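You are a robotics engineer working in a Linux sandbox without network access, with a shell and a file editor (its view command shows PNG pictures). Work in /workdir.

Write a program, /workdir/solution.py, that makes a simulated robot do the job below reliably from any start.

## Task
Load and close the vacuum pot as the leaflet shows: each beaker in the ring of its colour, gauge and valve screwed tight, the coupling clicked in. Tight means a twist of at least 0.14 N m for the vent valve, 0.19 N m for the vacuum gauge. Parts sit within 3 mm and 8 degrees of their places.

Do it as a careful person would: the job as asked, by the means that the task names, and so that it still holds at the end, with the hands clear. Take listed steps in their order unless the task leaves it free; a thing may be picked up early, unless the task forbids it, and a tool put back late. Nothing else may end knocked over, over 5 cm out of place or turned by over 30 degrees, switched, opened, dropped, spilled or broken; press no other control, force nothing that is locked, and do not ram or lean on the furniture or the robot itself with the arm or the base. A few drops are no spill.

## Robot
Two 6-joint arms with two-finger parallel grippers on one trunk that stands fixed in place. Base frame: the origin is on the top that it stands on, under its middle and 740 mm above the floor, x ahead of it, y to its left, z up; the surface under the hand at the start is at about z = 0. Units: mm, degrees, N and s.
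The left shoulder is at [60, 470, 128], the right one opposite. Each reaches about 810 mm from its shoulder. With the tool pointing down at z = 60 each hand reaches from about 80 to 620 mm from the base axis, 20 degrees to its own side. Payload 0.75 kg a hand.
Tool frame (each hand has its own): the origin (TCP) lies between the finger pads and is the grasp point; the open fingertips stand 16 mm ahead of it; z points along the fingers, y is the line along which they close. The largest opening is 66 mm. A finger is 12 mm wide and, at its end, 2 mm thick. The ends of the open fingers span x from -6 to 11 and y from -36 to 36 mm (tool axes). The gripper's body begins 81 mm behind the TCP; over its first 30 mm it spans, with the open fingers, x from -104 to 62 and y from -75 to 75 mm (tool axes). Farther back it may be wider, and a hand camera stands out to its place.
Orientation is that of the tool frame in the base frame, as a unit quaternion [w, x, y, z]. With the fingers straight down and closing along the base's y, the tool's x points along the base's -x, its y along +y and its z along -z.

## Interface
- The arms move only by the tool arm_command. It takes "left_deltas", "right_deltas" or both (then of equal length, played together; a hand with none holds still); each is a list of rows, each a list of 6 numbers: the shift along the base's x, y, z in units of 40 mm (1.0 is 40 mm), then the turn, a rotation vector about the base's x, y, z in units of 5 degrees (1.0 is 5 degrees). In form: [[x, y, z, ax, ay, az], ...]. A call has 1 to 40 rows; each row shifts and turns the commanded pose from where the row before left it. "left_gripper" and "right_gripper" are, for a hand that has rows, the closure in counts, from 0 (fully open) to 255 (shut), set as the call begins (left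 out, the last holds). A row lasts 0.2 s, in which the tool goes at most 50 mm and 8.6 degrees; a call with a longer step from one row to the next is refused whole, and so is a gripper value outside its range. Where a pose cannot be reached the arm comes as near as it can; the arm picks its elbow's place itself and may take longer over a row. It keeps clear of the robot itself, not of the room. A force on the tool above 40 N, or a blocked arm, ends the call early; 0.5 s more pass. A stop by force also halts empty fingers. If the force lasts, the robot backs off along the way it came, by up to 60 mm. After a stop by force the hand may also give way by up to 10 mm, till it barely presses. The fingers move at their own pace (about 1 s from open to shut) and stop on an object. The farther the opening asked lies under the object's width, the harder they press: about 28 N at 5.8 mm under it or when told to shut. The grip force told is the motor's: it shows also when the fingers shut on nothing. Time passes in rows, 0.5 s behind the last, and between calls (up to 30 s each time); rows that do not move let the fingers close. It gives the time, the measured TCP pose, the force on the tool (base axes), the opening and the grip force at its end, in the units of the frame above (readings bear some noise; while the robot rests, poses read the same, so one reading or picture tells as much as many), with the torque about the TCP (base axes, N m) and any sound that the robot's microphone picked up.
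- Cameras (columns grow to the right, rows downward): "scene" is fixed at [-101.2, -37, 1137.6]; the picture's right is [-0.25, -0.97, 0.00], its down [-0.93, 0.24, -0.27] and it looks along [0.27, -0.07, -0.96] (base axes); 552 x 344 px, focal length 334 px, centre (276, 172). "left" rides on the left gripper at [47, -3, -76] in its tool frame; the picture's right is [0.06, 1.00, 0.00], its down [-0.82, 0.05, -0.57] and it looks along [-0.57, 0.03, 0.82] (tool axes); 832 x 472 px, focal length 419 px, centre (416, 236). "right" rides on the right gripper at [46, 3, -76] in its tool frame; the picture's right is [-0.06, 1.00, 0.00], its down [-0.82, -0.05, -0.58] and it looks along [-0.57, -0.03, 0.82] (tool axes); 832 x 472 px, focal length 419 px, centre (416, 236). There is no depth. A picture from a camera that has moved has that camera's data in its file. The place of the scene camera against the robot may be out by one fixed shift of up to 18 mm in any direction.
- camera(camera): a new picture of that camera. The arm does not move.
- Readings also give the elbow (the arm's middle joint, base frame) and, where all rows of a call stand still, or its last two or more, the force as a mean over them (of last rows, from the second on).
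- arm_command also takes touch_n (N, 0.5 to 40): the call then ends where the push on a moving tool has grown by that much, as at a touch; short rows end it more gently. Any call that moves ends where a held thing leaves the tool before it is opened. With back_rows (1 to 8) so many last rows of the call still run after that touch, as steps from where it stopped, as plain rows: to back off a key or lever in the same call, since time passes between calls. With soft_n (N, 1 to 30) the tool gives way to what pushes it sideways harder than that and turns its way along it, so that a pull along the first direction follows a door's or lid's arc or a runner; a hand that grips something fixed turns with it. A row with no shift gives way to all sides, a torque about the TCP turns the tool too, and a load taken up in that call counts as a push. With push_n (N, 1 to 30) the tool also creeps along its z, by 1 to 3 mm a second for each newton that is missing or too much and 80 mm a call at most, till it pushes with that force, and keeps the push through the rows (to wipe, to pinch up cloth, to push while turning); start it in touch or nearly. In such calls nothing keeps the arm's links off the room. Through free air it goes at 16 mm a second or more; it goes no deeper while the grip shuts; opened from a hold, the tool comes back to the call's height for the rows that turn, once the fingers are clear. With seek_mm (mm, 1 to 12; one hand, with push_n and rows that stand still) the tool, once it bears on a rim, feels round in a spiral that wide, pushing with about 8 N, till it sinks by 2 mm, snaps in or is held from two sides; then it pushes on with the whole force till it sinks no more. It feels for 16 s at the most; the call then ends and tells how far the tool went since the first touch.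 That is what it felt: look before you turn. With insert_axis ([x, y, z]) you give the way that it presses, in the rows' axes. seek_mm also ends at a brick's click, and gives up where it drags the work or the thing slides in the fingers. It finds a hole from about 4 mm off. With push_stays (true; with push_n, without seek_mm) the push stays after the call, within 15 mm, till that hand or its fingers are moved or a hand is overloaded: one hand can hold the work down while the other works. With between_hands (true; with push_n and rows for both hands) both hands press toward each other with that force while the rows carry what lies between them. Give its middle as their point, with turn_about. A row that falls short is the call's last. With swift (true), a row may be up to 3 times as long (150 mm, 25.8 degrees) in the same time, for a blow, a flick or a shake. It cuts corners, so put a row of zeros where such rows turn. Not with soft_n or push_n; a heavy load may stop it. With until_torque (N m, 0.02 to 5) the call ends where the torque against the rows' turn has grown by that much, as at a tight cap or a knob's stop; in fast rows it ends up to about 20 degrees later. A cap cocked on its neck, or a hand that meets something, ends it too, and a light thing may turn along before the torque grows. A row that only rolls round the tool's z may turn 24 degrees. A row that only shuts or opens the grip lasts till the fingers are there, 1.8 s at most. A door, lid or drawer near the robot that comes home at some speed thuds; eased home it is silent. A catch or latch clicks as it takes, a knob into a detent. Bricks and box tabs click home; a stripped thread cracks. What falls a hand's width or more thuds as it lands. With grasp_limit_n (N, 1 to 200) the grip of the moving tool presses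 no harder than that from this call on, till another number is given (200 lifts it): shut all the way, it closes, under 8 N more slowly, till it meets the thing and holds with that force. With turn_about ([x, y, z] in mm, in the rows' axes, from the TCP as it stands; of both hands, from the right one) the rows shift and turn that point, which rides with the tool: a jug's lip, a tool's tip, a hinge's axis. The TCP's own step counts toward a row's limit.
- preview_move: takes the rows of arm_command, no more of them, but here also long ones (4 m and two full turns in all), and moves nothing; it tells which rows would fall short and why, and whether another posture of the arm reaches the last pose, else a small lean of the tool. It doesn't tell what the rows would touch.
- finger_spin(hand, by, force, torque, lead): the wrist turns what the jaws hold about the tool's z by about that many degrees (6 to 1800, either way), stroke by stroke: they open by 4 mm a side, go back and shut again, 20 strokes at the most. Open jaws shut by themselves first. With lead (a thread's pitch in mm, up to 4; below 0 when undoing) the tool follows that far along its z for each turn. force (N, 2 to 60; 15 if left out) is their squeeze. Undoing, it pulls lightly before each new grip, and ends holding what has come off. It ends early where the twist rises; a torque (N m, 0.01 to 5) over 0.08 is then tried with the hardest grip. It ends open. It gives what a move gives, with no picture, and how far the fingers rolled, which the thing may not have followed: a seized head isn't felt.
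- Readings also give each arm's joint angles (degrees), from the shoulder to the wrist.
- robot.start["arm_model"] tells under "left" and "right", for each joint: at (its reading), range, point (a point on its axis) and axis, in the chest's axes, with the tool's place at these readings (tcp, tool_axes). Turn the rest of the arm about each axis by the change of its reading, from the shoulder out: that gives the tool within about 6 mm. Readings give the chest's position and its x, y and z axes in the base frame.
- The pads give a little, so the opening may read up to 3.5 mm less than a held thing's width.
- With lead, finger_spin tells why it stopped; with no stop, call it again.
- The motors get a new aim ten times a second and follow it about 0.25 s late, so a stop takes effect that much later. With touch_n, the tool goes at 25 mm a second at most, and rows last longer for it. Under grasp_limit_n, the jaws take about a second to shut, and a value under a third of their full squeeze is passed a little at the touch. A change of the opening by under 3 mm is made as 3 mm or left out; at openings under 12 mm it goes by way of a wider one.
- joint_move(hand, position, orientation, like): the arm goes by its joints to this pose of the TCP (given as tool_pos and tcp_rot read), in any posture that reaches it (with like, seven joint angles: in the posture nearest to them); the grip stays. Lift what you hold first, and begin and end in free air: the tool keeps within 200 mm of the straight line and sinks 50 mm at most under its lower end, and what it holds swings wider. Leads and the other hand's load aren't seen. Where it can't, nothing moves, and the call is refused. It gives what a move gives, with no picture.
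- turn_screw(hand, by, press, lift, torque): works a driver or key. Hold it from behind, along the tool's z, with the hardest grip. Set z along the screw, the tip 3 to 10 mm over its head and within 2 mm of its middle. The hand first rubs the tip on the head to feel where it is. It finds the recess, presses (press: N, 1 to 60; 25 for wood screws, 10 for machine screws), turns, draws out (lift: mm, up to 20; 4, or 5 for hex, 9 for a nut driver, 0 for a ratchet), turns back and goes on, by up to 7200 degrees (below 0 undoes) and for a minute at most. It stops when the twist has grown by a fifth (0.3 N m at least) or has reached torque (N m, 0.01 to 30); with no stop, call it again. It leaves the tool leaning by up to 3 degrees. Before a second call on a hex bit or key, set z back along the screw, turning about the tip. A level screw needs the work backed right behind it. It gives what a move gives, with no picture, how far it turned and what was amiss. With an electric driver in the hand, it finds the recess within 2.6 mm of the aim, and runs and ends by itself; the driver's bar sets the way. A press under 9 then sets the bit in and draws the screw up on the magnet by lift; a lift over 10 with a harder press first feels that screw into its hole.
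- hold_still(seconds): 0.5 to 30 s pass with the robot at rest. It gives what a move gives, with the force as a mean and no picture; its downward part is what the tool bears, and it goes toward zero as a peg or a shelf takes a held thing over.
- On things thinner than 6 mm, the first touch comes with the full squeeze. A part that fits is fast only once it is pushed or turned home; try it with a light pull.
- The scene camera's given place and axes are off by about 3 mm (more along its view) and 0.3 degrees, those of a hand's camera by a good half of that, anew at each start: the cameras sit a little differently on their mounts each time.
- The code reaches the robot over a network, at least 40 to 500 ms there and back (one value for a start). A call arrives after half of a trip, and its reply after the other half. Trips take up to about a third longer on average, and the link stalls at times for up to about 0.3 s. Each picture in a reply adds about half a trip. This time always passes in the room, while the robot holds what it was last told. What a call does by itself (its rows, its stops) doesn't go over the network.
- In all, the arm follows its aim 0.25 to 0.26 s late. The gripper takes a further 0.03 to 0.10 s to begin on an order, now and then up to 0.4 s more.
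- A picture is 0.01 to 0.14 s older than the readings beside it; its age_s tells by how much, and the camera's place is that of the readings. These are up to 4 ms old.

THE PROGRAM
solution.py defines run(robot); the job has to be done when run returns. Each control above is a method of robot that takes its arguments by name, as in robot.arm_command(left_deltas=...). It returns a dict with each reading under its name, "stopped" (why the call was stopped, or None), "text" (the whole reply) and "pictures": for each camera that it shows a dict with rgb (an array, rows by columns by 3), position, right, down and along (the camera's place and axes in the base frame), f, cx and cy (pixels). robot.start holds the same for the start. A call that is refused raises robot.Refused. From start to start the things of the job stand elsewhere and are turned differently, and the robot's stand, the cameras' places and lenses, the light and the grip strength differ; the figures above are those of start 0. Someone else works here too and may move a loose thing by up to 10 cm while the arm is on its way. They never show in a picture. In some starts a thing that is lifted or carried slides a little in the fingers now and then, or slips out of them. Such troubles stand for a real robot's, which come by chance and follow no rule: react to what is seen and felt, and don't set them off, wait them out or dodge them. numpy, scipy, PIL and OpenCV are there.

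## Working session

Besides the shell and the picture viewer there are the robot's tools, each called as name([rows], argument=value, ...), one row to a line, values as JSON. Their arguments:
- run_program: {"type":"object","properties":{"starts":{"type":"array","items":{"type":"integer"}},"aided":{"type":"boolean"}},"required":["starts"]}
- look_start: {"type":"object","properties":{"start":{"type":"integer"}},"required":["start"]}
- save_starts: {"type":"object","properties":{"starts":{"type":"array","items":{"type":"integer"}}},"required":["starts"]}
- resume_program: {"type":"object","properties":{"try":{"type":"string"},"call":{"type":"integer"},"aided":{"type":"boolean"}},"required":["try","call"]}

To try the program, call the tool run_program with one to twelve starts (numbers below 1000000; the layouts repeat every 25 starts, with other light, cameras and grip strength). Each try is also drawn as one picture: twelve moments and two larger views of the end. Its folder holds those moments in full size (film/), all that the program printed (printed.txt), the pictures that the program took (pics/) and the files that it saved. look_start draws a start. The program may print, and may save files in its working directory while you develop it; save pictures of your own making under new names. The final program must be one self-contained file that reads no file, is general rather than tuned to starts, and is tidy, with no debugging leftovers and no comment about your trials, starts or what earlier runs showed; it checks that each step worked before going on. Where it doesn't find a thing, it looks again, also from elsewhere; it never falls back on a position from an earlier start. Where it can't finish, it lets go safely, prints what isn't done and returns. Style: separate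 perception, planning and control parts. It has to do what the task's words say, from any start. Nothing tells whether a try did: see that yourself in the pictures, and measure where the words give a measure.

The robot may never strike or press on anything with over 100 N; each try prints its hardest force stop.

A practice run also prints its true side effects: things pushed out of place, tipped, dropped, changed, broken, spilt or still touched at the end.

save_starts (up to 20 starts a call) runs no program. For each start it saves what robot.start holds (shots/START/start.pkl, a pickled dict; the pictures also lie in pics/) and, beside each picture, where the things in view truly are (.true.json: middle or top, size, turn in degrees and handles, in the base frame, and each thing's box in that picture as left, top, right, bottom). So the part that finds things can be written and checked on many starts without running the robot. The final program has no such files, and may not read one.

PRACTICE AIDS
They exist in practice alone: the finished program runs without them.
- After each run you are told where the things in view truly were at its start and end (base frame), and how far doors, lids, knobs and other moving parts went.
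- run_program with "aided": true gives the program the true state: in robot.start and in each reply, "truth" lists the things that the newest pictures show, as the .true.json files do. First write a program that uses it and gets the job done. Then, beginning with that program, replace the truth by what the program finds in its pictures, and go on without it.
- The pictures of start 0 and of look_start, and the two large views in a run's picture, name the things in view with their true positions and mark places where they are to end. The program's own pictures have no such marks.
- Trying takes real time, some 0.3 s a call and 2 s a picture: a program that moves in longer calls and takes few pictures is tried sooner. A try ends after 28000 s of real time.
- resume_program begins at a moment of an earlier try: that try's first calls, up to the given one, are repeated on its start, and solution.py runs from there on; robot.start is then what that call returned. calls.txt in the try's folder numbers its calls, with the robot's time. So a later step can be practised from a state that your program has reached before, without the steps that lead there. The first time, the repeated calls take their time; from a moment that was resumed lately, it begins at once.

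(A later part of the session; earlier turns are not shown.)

```bash
cd /workdir; ls; wc -l src/*; cat dev/build.py; cat dev/x_fall.py
```

```text
dev
pics
runs
shots
solution.py
src
start0
   203 src/10_geometry.py
   270 src/20_perception.py
   450 src/25_scene.py
   281 src/30_control.py
   364 src/40_plan.py
   510 src/50_job.py
  2078 total
import sys,glob,pickle,zlib,base64
src=''.join(open(f).read() for f in sorted(glob.glob('/workdir/src/*.py')))
if sys.argv[1]=='dev':
    res=None; stop=0
    if len(sys.argv)>2:
        st=pickle.load(open(glob.glob('/workdir/runs/%s*/state_%s.pkl'%(sys.argv[2],sys.argv[3]))[0],'rb')); st['n']=int(sys.argv[3]); res=base64.b64encode(zlib.compress(pickle.dumps(st))).decode()
        stop=int(sys.argv[4]) if len(sys.argv)>4 else 0
    src+=open('/workdir/dev/wrap.py').read()+'RESUME=%r\nSTOP=%d\nLIMIT=%s\n'%(res,stop,__import__('os').environ.get('LIMIT',1800))
if __import__('os').environ.get('EXP'): src+=open('/workdir/dev/'+__import__('os').environ['EXP']).read()
compile(src,'s','exec'); open('/workdir/solution.py','w').write(src)

def experiment(job,R,cases):
    arm=job.arms['right']; job.rest(job.arms['left'])
    for idx,(x,y,z,h,p),full in cases:
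        part=job.parts[idx]; part.arm=arm
        for _ in range(3):
            try: job.pick(part); break
            except Setback: job.recover(part)
        home=arm.picked_at
        with contextlib.suppress(Setback): arm.travel(tool_pose([x,y,z],h,p),z,25)
        job.let_go(part,STANDING); part.thing.known=False; arm.grip(66); arm.back_off(20)
        if full: job.fit(part); continue
        for _ in range(4):
            try:
                if not part.thing.known: job.find_again(part.thing)
                if not part.thing.toppled: break
                job.stand_up(part)
            except Setback: job.recover(part)
        if not part.thing.toppled and part.thing.known:
            job.pick(part); job.put_back(part) if len(cases)==1 else (setattr(arm,'picked_at',tool_pose([250,-380+40*(idx-6),arm.picked_at[2,3]],heading_of(arm.picked_at),-15*(idx==8))),job.put_back(part)); arm.back_off(30)
    R.say('DONE')
def _run(self): experiment(self,self.arms['right'].robot,CASES)
Job.run=_run
CASES=[(8,(150,-250,80,80,15),0)]
```

```bash
cd /workdir; cat src/40_plan.py
```

```text
# --------------------------------------------------------------------------------------
# Planning: views, grasps and seats
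# --------------------------------------------------------------------------------------

TRAVEL_HEIGHT = 195.0

# Views that cover the right arm's half of the table: target, heading, pitch, distance. The left arm's are mirrored.
SURVEY = [((150, -280, 10), -90, 0, 300), ((170, -280, 10), -40, 15, 280), ((150, -260, 10), 0, -10, 330),
          ((150, -240, 10), 60, -20, 330), ((190, -20, 40), 70, -10, 290), ((190, -20, 40), 120, -5, 260),
          ((120, -240, 10), 135, 0, 300), ((120, -260, 10), 190, -10, 320)]


def view_pose(arm, target, heading, pitch, distance):
    """The tool pose at which the camera looks at a target from a distance."""
    tool = tool_pose([0, 0, 0], heading, pitch)
    camera = tool @ arm.calibration.camera_in_tool()
    return shifted(tool, target - apply(camera, [0, 0, distance]))


def survey_poses(arm, turned=0.0):
    sign = MIRROR[arm.side]
    views = (view_pose(arm, np.multiply(target, [1, sign, 1]), sign * (heading + turned), pitch, distance)
             for target, heading, pitch, distance in SURVEY)
    return list(filter(arm.reaches, views))


def poses_showing(arm, position, count):
    """Those survey poses, in their order, that have a position nearest to the middle of the picture."""
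    def off_centre(tool):
        seen = apply(inverse(tool @ arm.calibration.camera_in_tool()), position)
        return np.arctan2(np.hypot(seen[0] / 1.5, seen[1]), seen[2])

    poses = survey_poses(arm)
    return [poses[index] for index in sorted(np.argsort([off_centre(tool) for tool in poses])[:count])]


def half_middle(side):
    return np.array([150, -250 * MIRROR[side], 0.0])


def rest_pose(side):
    return tool_pose([230, -330 * MIRROR[side], 250], 30 * MIRROR[side])


def watch_pose(side, place):
    """From where a free hand looks on, clear of the other hand at work over a place."""
    return tool_pose([place[0] - 15, place[1] - 220 * MIRROR[side], 145], 86 * MIRROR[side], 30)


def finger_room(tool, opening, neighbours):
    """How near the open fingers come to other things."""
    fingers = apply(tool, [[0, sign * (opening / 2 + 6), 0] for sign in (1, -1)])[:, :2]
    return min((np.linalg.norm(fingers - other.position[:2], axis=1).min() - other.shape.radius
                for other in neighbours), default=np.inf)


def hand_room(tool, things):
    """How near the gripper's body and the roots of its fingers come to other things."""
    points = apply(tool, np.vstack([grid([-104, -60, -20, 20, 62], [-75, -37, 0, 37, 75], -81), grid([-26, 28], [-45, 45], -50)]))
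    return min(np.maximum(np.linalg.norm((points - thing.position)[:, :2], axis=1) - thing.shape.radius,
                          points[:, 2] - thing.position[2] - thing.shape.height).min() for thing in things)


class SeatSearch:
    """Where to try a part next: `aim` is an offset (x, y, turn) from where the cameras show its seat.

    `play` is how far off the part still enters; an axis that is given none is not searched.
    """

    def __init__(self, play):
        self.scale = np.array([1 / size if size else 0 for size in play])
        self.spots = grid(*(size * steps_within(3.3, 0.28) if size else 0 for size in play))
        self.chances = np.exp(-1.5 * np.linalg.norm(self.spots * self.scale, axis=1))
        self.aim = np.zeros(3)
        self.swerves = [np.zeros(3)]

    def _near(self, offset):
        return np.linalg.norm((self.spots - offset) * self.scale, axis=1) < 1

    def missed(self, landing):
        """Go on to the likeliest spot that is left, less what the arm tends to swerve on its way down."""
        self.swerves.append((landing - self.aim) * (self.scale > 0))
        self.chances[self._near(landing)] *= 0.2
        best = max(self.spots, key=lambda spot: self.chances[self._near(spot)].sum())
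        self.aim = best - np.mean(self.swerves, axis=0)


class Part:
    """A thing, how it is gripped and where the leaflet wants it: at `seat` in the frame of the thing `base`.

    The TCP grips `grip_height` over the part's foot and `grip_radius` from its axis, where it is `width` wide.
    On its way down the part is lined up at `clearance` over the seat; at `depth` over it the foot passes a narrow mouth, and
    from there it goes `free_depth` deep without force. The part is `engaged` once it stays there by itself,
    `fastened` once it is tight or has clicked, and `placed` once it has been seen to sit right.
    """

    grip_height = width = opening = weight = 0.0
    release_opening, grip_radius = None, 0.0
    grip_force = FIRM
    clearance = depth = foot_radius = 0.0
    free_depth, least_insertion = 5.0, 2.2
    play = (1.0, 1.0, 0.0)
    watched = False
    slack = last_slack = (0.7, 2.0, 0.7, 8.0)
    unsteady = in_grip(0.8, 0.8, 1.5, 2.0)
    sagging = in_grip(1.2, 0.2, 1.5, 0.5)

    def __init__(self, thing, base, seat):
        self.thing, self.base, self.seat = thing, base, pose(seat)
        self.arm = self.heading = self.released_at = None
        self.search = SeatSearch(self.play)
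        self.engaged = self.fastened = self.placed = False

    def target(self, lift=0.0):
        return shifted(self.base.pose @ self.seat, [0, 0, lift])

    def deviation(self):
        """Its shift against its seat, its tilt and, if that matters, its turn."""
        offset = inverse(self.target()) @ self.thing.pose
        return offset[:3, 3], tilt_of(offset), yaw_of(offset) * self.thing.shape.keyed

    def landing(self):
        """Where it has come down, in the terms of its seat search."""
        shift, _, yaw = self.deviation()
        return np.r_[shift[:2], yaw]

    def insertion(self):
        """How far the middle of its foot is past the mouth."""
        return self.depth - self.deviation()[0][2]

    def has_entered(self):
        """Whether its foot is past the mouth all round."""
        return self.insertion() - self.foot_radius * np.radians(self.deviation()[1]) > self.least_insertion

    def is_seated(self, tolerance=2.8):
        shift, tilt, yaw = self.deviation()
        return self.has_entered() and np.linalg.norm(shift) < tolerance and np.hypot(tilt, yaw) < 6.5

    def grip_point(self):
        return apply(self.thing.pose, [0, 0, self.grip_height])

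    def gripped(self):
        """Its place against the tool, once the closing pads have drawn it to their middle."""
        place = inverse(self.arm.tool) @ self.thing.pose
        across = apply(place, [0, 0, self.grip_height])[1]
        return shifted(place, [0, 0.7 * (np.copysign(self.grip_radius, across) - across), 0])

    def grasps(self, neighbours):
        """Tool poses for gripping the part, the best first."""
        side = self.arm.side
        tools = [tool_pose(self.grip_point(), azimuth(side, self.thing.position) + turned * MIRROR[side])
                 for turned in (0, -20, 20, -40, 40, -60, 60, -80, 80)]
        return sorted(tools, key=lambda tool: -min(finger_room(tool, self.opening, neighbours), 15))

    def seat_azimuth(self):
        return azimuth(self.arm.side, self.target()[:3, 3])

    def headings(self):
        """Headings for the hand that puts a round part down, the best first."""
        return [self.seat_azimuth()]

    def holding_pose(self, lift, drop=0.0):
        """The tool pose from which sinking by `drop` brings the held part to `lift` over its seat."""
        x, y, yaw = self.search.aim
        place = self.target(lift) @ pose([x, y, 0], about_z(yaw))
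        if not self.thing.shape.keyed:
            place = place @ pose([0, 0, 0], about_z(self.heading - heading_of(place @ inverse(self.thing.place))))
        return self.arm.above(place @ inverse(self.thing.place), drop)


class Carrier(Part):
    """Its mouth is the top of the pot's rib."""

    grip_height, width, opening, weight = 46.0, 15.0, 40.0, 0.1
    clearance, depth, foot_radius = 80.0, 37.3, 75.0
    play = (0.0, 0.0, 1.1)
    watched = True
    slack = last_slack = (0.6, 2.0, 0.8, 0.5)

    def landing(self):
        """Only the notch is narrow, and a shift moves that as a turn does."""
        _, shift, yaw = super().landing()
        return np.array([0, 0, yaw + np.degrees(shift / self.foot_radius)])

    def grasps(self, neighbours):
        """The post is gripped so that the hand looks away from its shoulder once the notch is at the rib."""
        heading = self.seat_azimuth() + yaw_of(self.thing.pose) - yaw_of(self.target())
        return [tool_pose(self.grip_point(), heading + turned * MIRROR[self.arm.side])
                for turned in (20, 0, 45, -45, 90, -90)]


class Beaker(Part):
    grip_height, width, opening, release_opening, grip_force, weight = 48.0, 36.5, 54.0, 48.0, 15.0, 0.05
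    clearance, depth, foot_radius = 72.0, 12.0, 16.6
    slack, last_slack = (0.8, 2.0, 1.0, 8.0), (0.5, 3.0, 1.5, 8.0)

    def grasps(self, neighbours):
        if np.linalg.norm(self.deviation()[0]) < 30:
            return [tool_pose(self.grip_point(), heading) for heading in self.headings()]
        return super().grasps(neighbours)

    def headings(self):
        """The fingers close across the line to the carrier's post, where they have most room."""
        outward = bearing(self.target()[:3, 3] - self.base.position)
        return sorted((outward, outward + 180), key=lambda heading: abs(wrap(heading - self.seat_azimuth())))


class Ring(Part):
    grip_height, grip_radius, width, opening, release_opening, weight = 21.0, 86.7, 8.8, 30.0, 20.0, 0.06
    clearance, depth, foot_radius, least_insertion = 30.0, 5.0, 82.0, 1.3
    play = (1.5, 1.5, 0.0)
    watched = True
    unsteady = in_grip(1.0, 0.8, 3.0, 4.0)

    def grasps(self, neighbours):
        """By its wall, on the side away from the robot."""
        return [tool_pose(self.grip_point() + self.grip_radius * direction(heading - 90 * MIRROR[self.arm.side]), heading)
                for heading in self.headings()]

    def headings(self):
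        return [heading * MIRROR[self.arm.side] for heading in (90, 60, 30, 0)]


class Lid(Part):
    grip_height, width, opening, weight = 44.0, 21.9, 44.0, 0.4
    clearance, depth, foot_radius, least_insertion = 30.0, 6.0, 76.0, 1.8
    play = (2.0, 2.0, 0.0)
    watched = True
    slack = last_slack = (0.7, 2.0, 0.7, 1.0)

    def grasps(self, neighbours):
        return [tool_pose(self.grip_point(), yaw_of(self.thing.pose) + 90 * MIRROR[self.arm.side])]


class Fitting(Part):
    """It goes into a port of the lid."""

    free_depth = 4.0
    play = (0.9, 0.9, 0.0)
    slack, last_slack = (0.8, 2.0, 1.2, 8.0), (0.45, 3.0, 2.2, 12.0)
    unsteady = in_grip(0.4, 0.5, 1.2, 0.1)
    sagging = in_grip(0.2, 0.1, 0.5, 0.1)

    def __init__(self, thing, lid, port):
        super().__init__(thing, lid, [0, port, LID.height - self.depth])


class Threaded(Fitting):
    """It is screwed in by TURN degrees, in strokes that make use of the wrist's range."""

    PITCH, TURN, STROKE = 1.5, 1440.0, 320.0
    depth = 10.0
    running_force = tight = 0.0

    def __init__(self, thing, lid, port):
        super().__init__(thing, lid, port)
        self.turned, self.twists = 0.0, []

    def has_slid(self):
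        """Whether it sits too far off in the fingers to be turned by them."""
        if self.thing.holder is None:
            return False
        return np.linalg.norm(self.grip_point() - self.arm.tool[:3, 3]) > 4 or tilt_of(self.thing.place) > 4

    def tightness(self):
        """The last twists felt, beyond the friction of the first ones, as a multiple of what counts as tight."""
        if len(self.twists) < 2:
            return 0.0
        friction = np.median(self.twists[:5]) if len(self.twists) > 4 else 0.15
        return (np.mean(self.twists[-2:]) - min(friction, 0.15)) / self.tight

    def stroke_start(self):
        """The heading from which the wrist can turn a whole stroke."""
        return self.seat_azimuth() + self.STROKE / 2

    def regrip_pose(self):
        """Round the fitting as it stands, at the height that its turns so far have brought it to."""
        point = self.target(self.grip_height + self.PITCH * max(self.TURN - self.turned, 0) / 360)[:3, 3]
        return tool_pose([*self.grip_point()[:2], point[2]], self.stroke_start())

    def headings(self):
        """Looking across the lid's bar, the camera sees the ports on both sides of the fingers."""
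        return [yaw_of(self.base.pose) + 180, self.stroke_start()]


class Gauge(Threaded):
    grip_height, width, opening, release_opening, weight = 37.0, 44.7, 66.0, 57.0, 0.08
    running_force, tight = 6.0, 0.19


class Valve(Threaded):
    grip_height, width, opening, release_opening, weight = 38.0, 24.5, 44.0, 36.0, 0.04
    running_force, tight = 11.0, 0.14


class Coupling(Fitting):
    """It is carried by its sleeve, and pushed home by fingers that close on its barb and bear on the sleeve."""

    BARB_HEIGHT, BARB_WIDTH = 53.0, 8.5
    grip_height, width, opening, release_opening, weight = 32.5, 16.5, 32.0, 25.0, 0.03
    depth = 14.0

    def regrip_pose(self):
        return tool_pose([*self.target()[:2, 3], self.thing.position[2] + self.BARB_HEIGHT], self.seat_azimuth())

    def grasps(self, neighbours):
        """Close to the shoulder the hand has to lean outwards and grip with the near edge of its pads."""
        outward = azimuth(self.arm.side, self.thing.position)
        return [tool_pose(self.grip_point() + offset * direction(outward), outward - 7 * MIRROR[self.arm.side], -15)
                for offset in np.arange(3, 12, 1.0)]

    def headings(self):
        return [self.seat_azimuth() + turned * MIRROR[self.arm.side] for turned in (10, -10)]


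class Fallen(Part):
    """A fitting that has toppled. Gripped with the hand leaning one way and put down with it leaning the other, it
    comes a quarter turn nearer to upright. Where there is no room for that, it is first just moved."""

    TAKING_PITCH, STEEPEST_PITCH = -30.0, 66.0
    slack = (2.0, 1.0, 1.0, 8.0)
    unsteady = in_grip(0.8, 0.5, 2.0, 1.0)
    sagging = Fitting.sagging

    def __init__(self, fitting, obstacles):
        super().__init__(fitting.thing, fitting.base, [0, 0, 0])
        self.arm, self.obstacles = fitting.arm, obstacles
        self.width, self.weight = fitting.width, fitting.weight
        self.opening = min(fitting.width + 18, FULL_OPENING)

    def grasp_at(self, heading, pitch):
        """The pads take the widest section, as deeply as the ground lets their tips."""
        drop = self.thing.shape.rest() - 2.5 - 6 * np.sin(np.radians(abs(pitch)))
        depth = max(16 - drop / np.cos(np.radians(pitch)), 0)
        return tool_pose(self.thing.position, heading, pitch) @ pose([-2.5, 0, -depth])

    def grasps(self, neighbours):
        if self.thing.shape.keyed:
            headings = [yaw_of(self.thing.pose), yaw_of(self.thing.pose) + 180]
        else:
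            headings = azimuth(self.arm.side, self.thing.position) + np.array([0, 40, -40, 80, -80, 120, -120, 160])
        turning = [(heading, self.TAKING_PITCH) for heading in (headings[:1] if self.thing.shape.keyed else headings)]
        moving = [(heading, pitch) for pitch in (0, -15, 15, 30, -30) for heading in headings]
        tools = (self.grasp_at(*way) for way in turning + moving)
        return [tool for tool in tools if hand_room(tool, self.obstacles) > 6
                and self.arm.reaches(tool) and self.arm.reaches(shifted(tool, [0, 0, 100]))]

    def gripped(self):
        """One that stands on its head has no front, so it is given the hand's."""
        if self.thing.shape.keyed:
            return super().gripped()
        return super().gripped() @ pose([0, 0, 0], about_z(heading_of(self.arm.tool) - yaw_of(self.thing.pose)))

    def setting(self):
        """How far it can be turned as it is held, and the tool pose that sets it down so in the free middle of the table."""
        shape = self.thing.shape
        for turned, heading in itertools.product((min(shape.tilt, 90), 0), (180, 150, 120, 90)):
            spot = half_middle(self.arm.side) + [60, 0, BOARD_TOP + shape.rest(turned)]
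            tool = pose(spot, about_z(heading * MIRROR[self.arm.side]) @ about_y(-turned)) @ inverse(self.thing.place)
            if -tool[2, 2] > np.cos(np.radians(self.STEEPEST_PITCH)) and self.arm.reaches(tool):
                return turned, tool
        raise Setback(f"the {self.thing.name} cannot be set down")
```

```bash
cd /workdir; cat src/50_job.py | head -420
```

```text
# --------------------------------------------------------------------------------------
# The job
# --------------------------------------------------------------------------------------

class Job:
    """The leaflet's steps, each one checked by eye and done again if need be."""

    ATTEMPTS = 8
    ENTRY_TRIES = 8
    STANDING_DRIFTS = (variances(0.3, 0, 0, 0.2), variances(3, 0, 0, 0.8))
    HELD_DRIFTS = (in_grip(0.15, 0.05, 0.2, 0.2), in_grip(1.5, 0.3, 2, 1), in_grip(5, 0.5, 6, 4))

    def __init__(self, robot):
        self.arms = {side: Arm(robot, side) for side in SIDES}
        self.pot = Thing("pot", POT, 0.0)
        self.carrier = Thing("carrier", CARRIER, BOARD_TOP)
        self.lid = Thing("lid", LID, BOARD_TOP)
        self.ring = Thing("sealing ring", RING, BOARD_TOP)
        self.beakers = [Thing(f"{colour} beaker", RED_BEAKER if colour == "red" else PLAIN_BEAKER, BOARD_TOP)
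                        for colour, _ in SEATS]
        self.parts = [Carrier(self.carrier, self.pot, [0, 0, 8.3]),
                      *(Beaker(beaker, self.carrier, [*seat, 4.0]) for beaker, (_, seat) in zip(self.beakers, SEATS)),
                      Ring(self.ring, self.pot, [0, 0, 69.0]),
                      Lid(self.lid, self.pot, [0, 0, 68.0]),
                      Gauge(Thing("vacuum gauge", GAUGE, BOARD_TOP + 7), self.lid, 0.0),
                      Valve(Thing("vent valve", VALVE, BOARD_TOP + 7), self.lid, PORT_SPACING),
                      Coupling(Thing("hose coupling", COUPLING, BOARD_TOP + 3), self.lid, -PORT_SPACING)]
        self.scene = Scene([arm.calibration for arm in self.arms.values()],
                           [self.pot] + [part.thing for part in self.parts])

    # Looking

    def tour(self, arm, poses):
        """Pictures from each of the poses."""
        pictures = []
        for tool in poses:
            arm.travel(tool, TRAVEL_HEIGHT - 40, 45)
            pictures.append(arm.snap())
        return pictures

    def rest(self, arm):
        if not arm.is_at(rest_pose(arm.side), (20, 20, 10, 10)):
            arm.travel(rest_pose(arm.side), TRAVEL_HEIGHT, 45)

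    def other(self, arm):
        return self.arms["left" if arm.side == "right" else "right"]

    def nearer_arm(self, thing):
        return self.arms["left" if thing.position[1] > 0 else "right"]

    def survey(self):
        """Calibrate each arm on a large thing and find all things; looks round again while something is missing."""
        pictures = {side: [] for side in SIDES}
        anchors = {"left": self.carrier, "right": self.ring}
        calibrated = set()
        for turned in (0, 15, -15):
            for side, arm in self.arms.items():
                pictures[side] = self.tour(arm, survey_poses(arm, turned))
                self.rest(arm)
                if side not in calibrated:
                    anchors[side].place = pose(half_middle(side) + [0, 0, BOARD_TOP])
                    if self.scene.calibrate(anchors[side], pictures[side]):
                        calibrated.add(side)
                        self.scene.put(anchors[side], anchors[side].place, STANDING)
                        self.scene.discover(anchors[side], pictures[side][-4:], 5)
            if len(calibrated) == len(SIDES):
                self.discover_all(pictures)
                if self.take_stock(pictures["left"] + pictures["right"]):
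                    return
        raise Setback("not found: " + ", ".join(thing.name for thing in self.scene.things if not thing.known))

    def discover_all(self, pictures):
        """Search each half of the table, first for the things with most to show."""
        for thing in sorted(self.scene.things, key=lambda thing: thing.shape is PLAIN_BEAKER):
            for side in SIDES if thing is self.lid else SIDES[::-1]:
                if not thing.known:
                    middle = half_middle(side) * [1, thing is not self.pot, 0] + [0, 0, thing.foot_z]
                    self.scene.put(thing, pose(middle), STANDING)
                    thing.known = self.scene.discover(thing, pictures[side], SEARCH_REACH)

    def take_stock(self, pictures):
        """Refine all places together and settle what looks alike; returns whether everything is known."""
        self.scene.reconcile(pictures, 3)
        for thing in self.scene.things:
            if thing.known and thing.shape.keyed:
                self.scene.orient(thing, pictures)
        self.scene.reconcile(pictures, 1)
        return all(thing.known for thing in self.scene.things) and self.tell_white_from_grey(pictures)

    def tell_white_from_grey(self, pictures):
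        white, grey = (beaker for beaker in self.beakers if beaker.shape is PLAIN_BEAKER)
        tones = np.array([[self.scene.tone(beaker, RESIN, picture, picture.tones()[BRIGHTNESS]) for beaker in (white, grey)]
                          for picture in pictures])
        gaps = np.diff(tones[np.isfinite(tones).all(axis=1)])
        if len(gaps) and np.median(gaps) > 0:
            places = white.place, grey.place
            self.scene.put(white, places[1], STANDING)
            self.scene.put(grey, places[0], STANDING)
        return len(gaps) > 0

    def find_again(self, thing):
        """Look round for a thing that is no longer where it was, then farther afield. The closed pot is known by its lid."""
        landmark = self.lid if thing is self.pot and self.lid.base else thing
        before, near = upright(thing.pose, thing.position[2]), self.nearer_arm(thing)
        if any(other.holder is near for other in self.scene.things):
            near = self.other(near)
        for arm, turned in ((near, 0), (near, 15), (self.other(near), 15)):
            if any(other.holder is arm for other in self.scene.things):
                break
            self.rest(self.other(arm))
            arm.grip(FULL_OPENING)
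            pictures = self.tour(arm, survey_poses(arm, turned))
            around = at_height(pose(half_middle(arm.side)), before[2, 3]) if turned and thing is not self.pot else before
            if (self.scene.recognise(thing, landmark, pictures, around, SEARCH_REACH + 50 if turned else 130)
                    and self.scene.track([landmark], pictures, self.STANDING_DRIFTS)):
                return
        thing.place, thing.known = before, False
        raise Setback(f"the {thing.name} is nowhere to be seen")

    def look(self, arms, *things):
        """Bring the places of the things up to date and return those that showed.

        It is a setback if a thing does not show, unless it is seated on something that does.
        """
        pictures, shown = [arm.snap() for arm in arms], []
        for thing in things:
            members = thing.stack if thing in self.seated else [thing]
            found = self.scene.track(members, pictures, self.HELD_DRIFTS if thing.holder else self.STANDING_DRIFTS)
            if not found:
                members[-1].known = thing.holder is not None
                raise Setback(f"the {thing.name} is not where it was")
            shown += found
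        return shown

    @property
    def seated(self):
        return [self.pot] + [part.thing for part in self.parts if part.engaged and not part.thing.holder]

    # Picking up and letting go

    def grasp_for(self, part):
        """The best grasp that the arm can take, as a pose against the part's position."""
        neighbours = [thing for thing in self.scene.things
                      if thing.known and thing is not part.thing and thing.shape.radius < 30]
        for tool in part.grasps(neighbours):
            if part.arm.is_free(tool):
                return shifted(tool, -part.thing.position)
        raise Setback(f"the {part.thing.name} is out of reach")

    def pick(self, part):
        """Come down on a part, looking all the way, grip it and lift it."""
        arm, thing = part.arm, part.thing

        def over(height):
            return arm.raised(shifted(grasp, thing.position), height)

        arm.take_aim()
        arm.grip(FULL_OPENING)
        if not part.grasps([]):
            raise Setback(f"there is no room to grip the {thing.name}")
        grasp = shifted(part.grasps([])[0], 15 * direction(azimuth(arm.side, thing.position)) - thing.position)
        arm.travel(over(100), TRAVEL_HEIGHT)
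        self.look([arm], thing)
        arm.grip(part.opening)
        grasp = self.grasp_for(part)
        arm.move(over(45))
        self.look([arm], thing)
        arm.settle(over(45), (1.5, 4, 1, 2))
        arm.move(shifted(grasp, thing.position), 15)
        self.look([arm], thing)
        arm.settle(shifted(grasp, thing.position), (0.7, 1.0, 0.8, 2), tries=6)
        self.take(part, part.grip_force)
        arm.load, arm.picked_at, arm.clicked = part.weight, arm.tool, False
        part.search = SeatSearch(part.play)
        self.scene.loosen(thing, part.sagging)
        arm.move(arm.raised(arm.tool, 30), 8)

    def take(self, part, force, width=None):
        """Close the fingers on a part."""
        arm, width = part.arm, width or part.width
        for _ in range(3):
            arm.grip(0, force)
            if arm.opening < width + 1.5:
                break
        if abs(arm.opening - width) > 3.5:
            opening = arm.opening
            arm.grip(part.opening)
            raise Setback(f"the fingers stopped at {opening} mm, which is not the {part.thing.name}")
        self.scene.put(part.thing, part.gripped(), part.unsteady, arm)

    def let_go(self, part, spread):
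        """Open the fingers; the part may settle by `spread`, and what it rests on may have been jostled."""
        arm, to_base = part.arm, inverse(part.base.pose)
        arm.load, part.released_at = 0.0, to_base @ arm.tool
        self.scene.put(part.thing, to_base @ part.thing.pose, spread, base=part.base)
        self.scene.loosen(part.base, variances(0.5, 0, 0, 0.4))
        arm.grip(part.release_opening or part.opening)

    def stand_up(self, fitting):
        """Turn a toppled fitting towards upright, put it down and see how it stands."""
        thing = fitting.thing
        arm = fitting.arm = thing.holder or self.nearer_arm(thing)
        part = Fallen(fitting, [other for other in self.scene.things if other.known and other is not thing])
        self.rest(self.other(arm))
        if thing.holder is None:
            self.pick(part)
        goal = part.setting()[1]
        arm.travel(tool_pose([*goal[:2, 3], 100], heading_of(goal)), 100, 25)
        self.look([arm], thing)
        turned, goal = part.setting()
        arm.move(arm.raised(goal, 40), 25)
        arm.move(arm.above(goal, 5), 12)
        arm.settle(arm.above(goal, 5), part.slack, thing.place[:3, 3])
        arm.sink(arm.tool[2, 3] - goal[2, 3] + 0.3)
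        self.let_go(part, STANDING)
        if turned == thing.shape.tilt:
            thing.shape, thing.place = thing.postures[0], thing.place @ thing.shape.tipping
        thing.known = False
        arm.move(arm.raised(arm.tool, 70), 15)
        self.find_again(thing)

    # Bringing a part to its seat

    def carrying_height(self, part):
        """The TCP's height at which the held part clears what stands in and on the pot."""
        top = max(thing.position[2] + thing.shape.height for thing in self.seated)
        return top + 22 + (part.arm.tool[2, 3] - part.thing.position[2])

    def choose_heading(self, part):
        for part.heading in part.headings():
            if part.arm.reaches(part.holding_pose(part.depth + 5)):
                return
        raise Setback(f"the place for the {part.thing.name} is out of reach")

    def line_up(self, part, arms, lift, drop=0.0):
        """Hold the part, as the cameras see it, so that sinking by `drop` brings it to `lift` over its seat."""
        arm, thing = part.arm, part.thing
        if not arm.is_near(part.holding_pose(lift, drop)):
            height = self.carrying_height(part)
            arm.travel(arm.lifted(part.holding_pose(lift, drop), height), height, 25)
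            self.look(arms, thing, part.base)
        if not arm.is_at(part.holding_pose(lift, drop), (3, 3, 2, 8), thing.place[:3, 3]):
            arm.move(part.holding_pose(lift, drop), 12)
        for _ in range(6):
            self.look(arms, thing, part.base)
            if arm.is_at(part.holding_pose(lift, drop), np.multiply(part.slack, 1.4), thing.place[:3, 3]):
                return
            arm.settle(part.holding_pose(lift, drop), part.slack, thing.place[:3, 3], tries=16)

    def enter(self, part, arms):
        """Bring a part's foot past the mouth of its seat, feeling round the place that the cameras show."""
        arm = part.arm
        self.choose_heading(part)
        if part.clearance:
            self.line_up(part, arms, part.clearance)
        for _ in range(self.ENTRY_TRIES):
            self.line_up(part, arms, part.depth, 7.0)
            arm.sink(-4.0 - part.insertion())
            arm.settle(part.holding_pose(part.depth, -part.insertion()), part.last_slack, part.thing.place[:3, 3])
            arm.sink(part.free_depth - part.insertion())
            landing = part.landing()
            if self.goes_in(part, arms):
                return
            part.search.missed(landing)
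            arm.back_off(7.0 + part.insertion())
        raise Setback(f"the {part.thing.name} does not enter its place")

    def goes_in(self, part, arms):
        """Whether a part that has been let down on its mouth has entered; a fitting that rubs gets a light push."""
        if part.insertion() < 1.0:
            return False
        for _ in range(3):
            if isinstance(part, Fitting) and part.insertion() < part.free_depth - 1.0:
                part.arm.press(5.0)
        self.look(arms, part.thing)
        return part.has_entered()

    def set_down(self, part, arms):
        """Lower a part that has entered the rest of the way, and let it go on its seat."""
        arm, thing = part.arm, part.thing
        if part.depth - part.insertion() > 10:
            arm.move(part.holding_pose(0, 4), 6, free=False)
            self.look(arms, thing)
        if part.depth - part.insertion() > 3:
            arm.settle(part.holding_pose(0, 4), part.slack, thing.place[:3, 3], 4)
        arm.sink(part.depth - part.insertion() + 0.5)
        if not part.is_seated(4.0):
            raise Setback(f"the {thing.name} is caught above its seat")
        part.engaged = True
        self.let_go(part, variances(1.0, 1.5, 0.8, 1.0))

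    def inspect(self, part, arms):
        """Draw back and see whether the part sits where it should; a loose one that does not is to be picked again."""
        arm, thing = part.arm, part.thing
        released = part.base.pose @ part.released_at
        view = arm.lifted(released, part.target()[2, 3] + part.grip_height + 35)
        if arm.is_near(released):
            arm.move(view, 12)
        else:
            arm.travel(view, TRAVEL_HEIGHT)
        arm.grip(FULL_OPENING)
        thing.known = thing in self.look(arms, thing) or part.fastened
        if not (thing.known and part.is_seated(4.0 if part.fastened else 2.8)):
            part.engaged = part.fastened
            raise Setback(f"the {thing.name} does not sit right")
        self.scene.put(thing, upright(thing.place, part.seat[2, 3]), variances(0.5, 0.15, 0.05, 0.4), base=part.base)
        part.placed = True

    # Fastening

    def regrip(self, part):
        """Bring the open fingers round a fitting that stands in its port."""
        arm = part.arm
        if not arm.is_at(part.regrip_pose(), (3, 4, 2, 8)):
            arm.grip(part.release_opening)
            arm.travel(part.regrip_pose(), TRAVEL_HEIGHT, 12)
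        self.look([arm], part.thing)
        arm.settle(part.regrip_pose(), (0.6, 2.0, 0.8, 8))

    def screw_in(self, part):
        """Turn stroke by stroke until the fitting is tight; one that has slid in the fingers is first gripped anew."""
        for _ in range(12):
            if part.thing.holder is None:
                self.regrip(part)
            if not part.has_slid():
                self.stroke(part)
            part.engaged = True
            self.let_go(part, variances(0.7, 1.0, 0.5, 0.1))
            if part.fastened:
                return
            part.arm.roll(-part.STROKE / 2 - part.arm.rolled)
        raise Setback(f"the {part.thing.name} does not come tight")

    def stroke(self, part):
        """Run a fitting in with a light grip, which spares the lid, or near its seat tighten it with a firm one."""
        arm = part.arm
        angle = part.STROKE / 2 - arm.rolled
        last = part.turned + angle > part.TURN - 60
        self.take(part, FIRM if last else part.running_force)
        arm.press(4.0)
        if last:
            self.tighten(part)
            return
        arm.roll(angle, part.PITCH * angle / 360)
        if not part.turned:
            self.check_thread(part, angle)
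        part.turned += angle

    def check_thread(self, part, angle):
        """The first stroke must have drawn the fitting in; if not, it is undone before the fingers let go."""
        self.scene.loosen(part.thing, part.unsteady)
        self.look([part.arm], part.thing)
        if part.insertion() < part.free_depth - 1.0:
            part.engaged = False
            part.arm.roll(-angle - 10)
            self.take(part, FIRM)
            raise Setback(f"the thread of the {part.thing.name} does not take")

    def tighten(self, part):
        """Turn on in small steps until the twist has grown well over what counts as tight."""
        arm = part.arm
        free = max(part.TURN - part.turned - 60, 0)
        if free:
            arm.roll(free, part.PITCH * free / 360)
        part.turned += free
        while not part.fastened and arm.rolled < part.STROKE / 2 + 5:
            step = 2.0 if part.tightness() > 0.4 else 4.0
            arm.roll(step, part.PITCH * step / 360)
            part.turned += step
            part.twists.append(arm.twist)
            part.fastened = part.tightness() >= 1.45

    def click_in(self, part):
        """Push the coupling in until it stands firm, take a better hold and push on until it clicks."""
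        arm = part.arm

        def push(forces, depth=np.inf):
            for force in forces:
                if not arm.clicked and part.insertion() < depth:
                    arm.press(force)

        for _ in range(3):
            if not part.engaged:
                push((8, 10, 12, 14, 17, 20), part.depth - 3.5)
                self.look([arm], part.thing)
                part.engaged = arm.clicked or part.insertion() > 7.0
        if not part.engaged:
            raise Setback(f"the {part.thing.name} sticks in the mouth of its port")
        if part.thing.holder:
            self.let_go(part, variances(0.7, 1.0, 1.5, 0.1))
        if not arm.clicked:
            self.regrip(part)
            self.take(part, FIRM, part.BARB_WIDTH)
            push((10, 14, 18, 22, 24, 26, 28, 30, 32, 34, 36))
            self.let_go(part, variances(0.7, 1.5, 1.0, 0.1))
        if not arm.clicked:
            raise Setback(f"the {part.thing.name} does not click")
        part.fastened = True
        self.scene.put(part.thing, part.seat, variances(0.7, 0.4, 1.0, 0.1), base=part.base)

    # The steps

    def attempt(self, part):
        """Go on with a part from where it stands; the other hand's camera looks on if the part is a large one."""
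        for thing in (self.pot, part.thing):
            if not thing.known:
                self.find_again(thing)
        for _ in range(5):
            if part.thing.toppled:
                self.stand_up(part)
        if part.thing.toppled:
            raise Setback(f"the {part.thing.name} does not stay upright")
        part.arm = part.arm or self.nearer_arm(part.thing)
        arms, other = [part.arm], self.other(part.arm)
        if part.watched:
            arms.append(other)
            other.grip(FULL_OPENING)
            other.travel(watch_pose(other.side, part.target()[:3, 3]), TRAVEL_HEIGHT)
```

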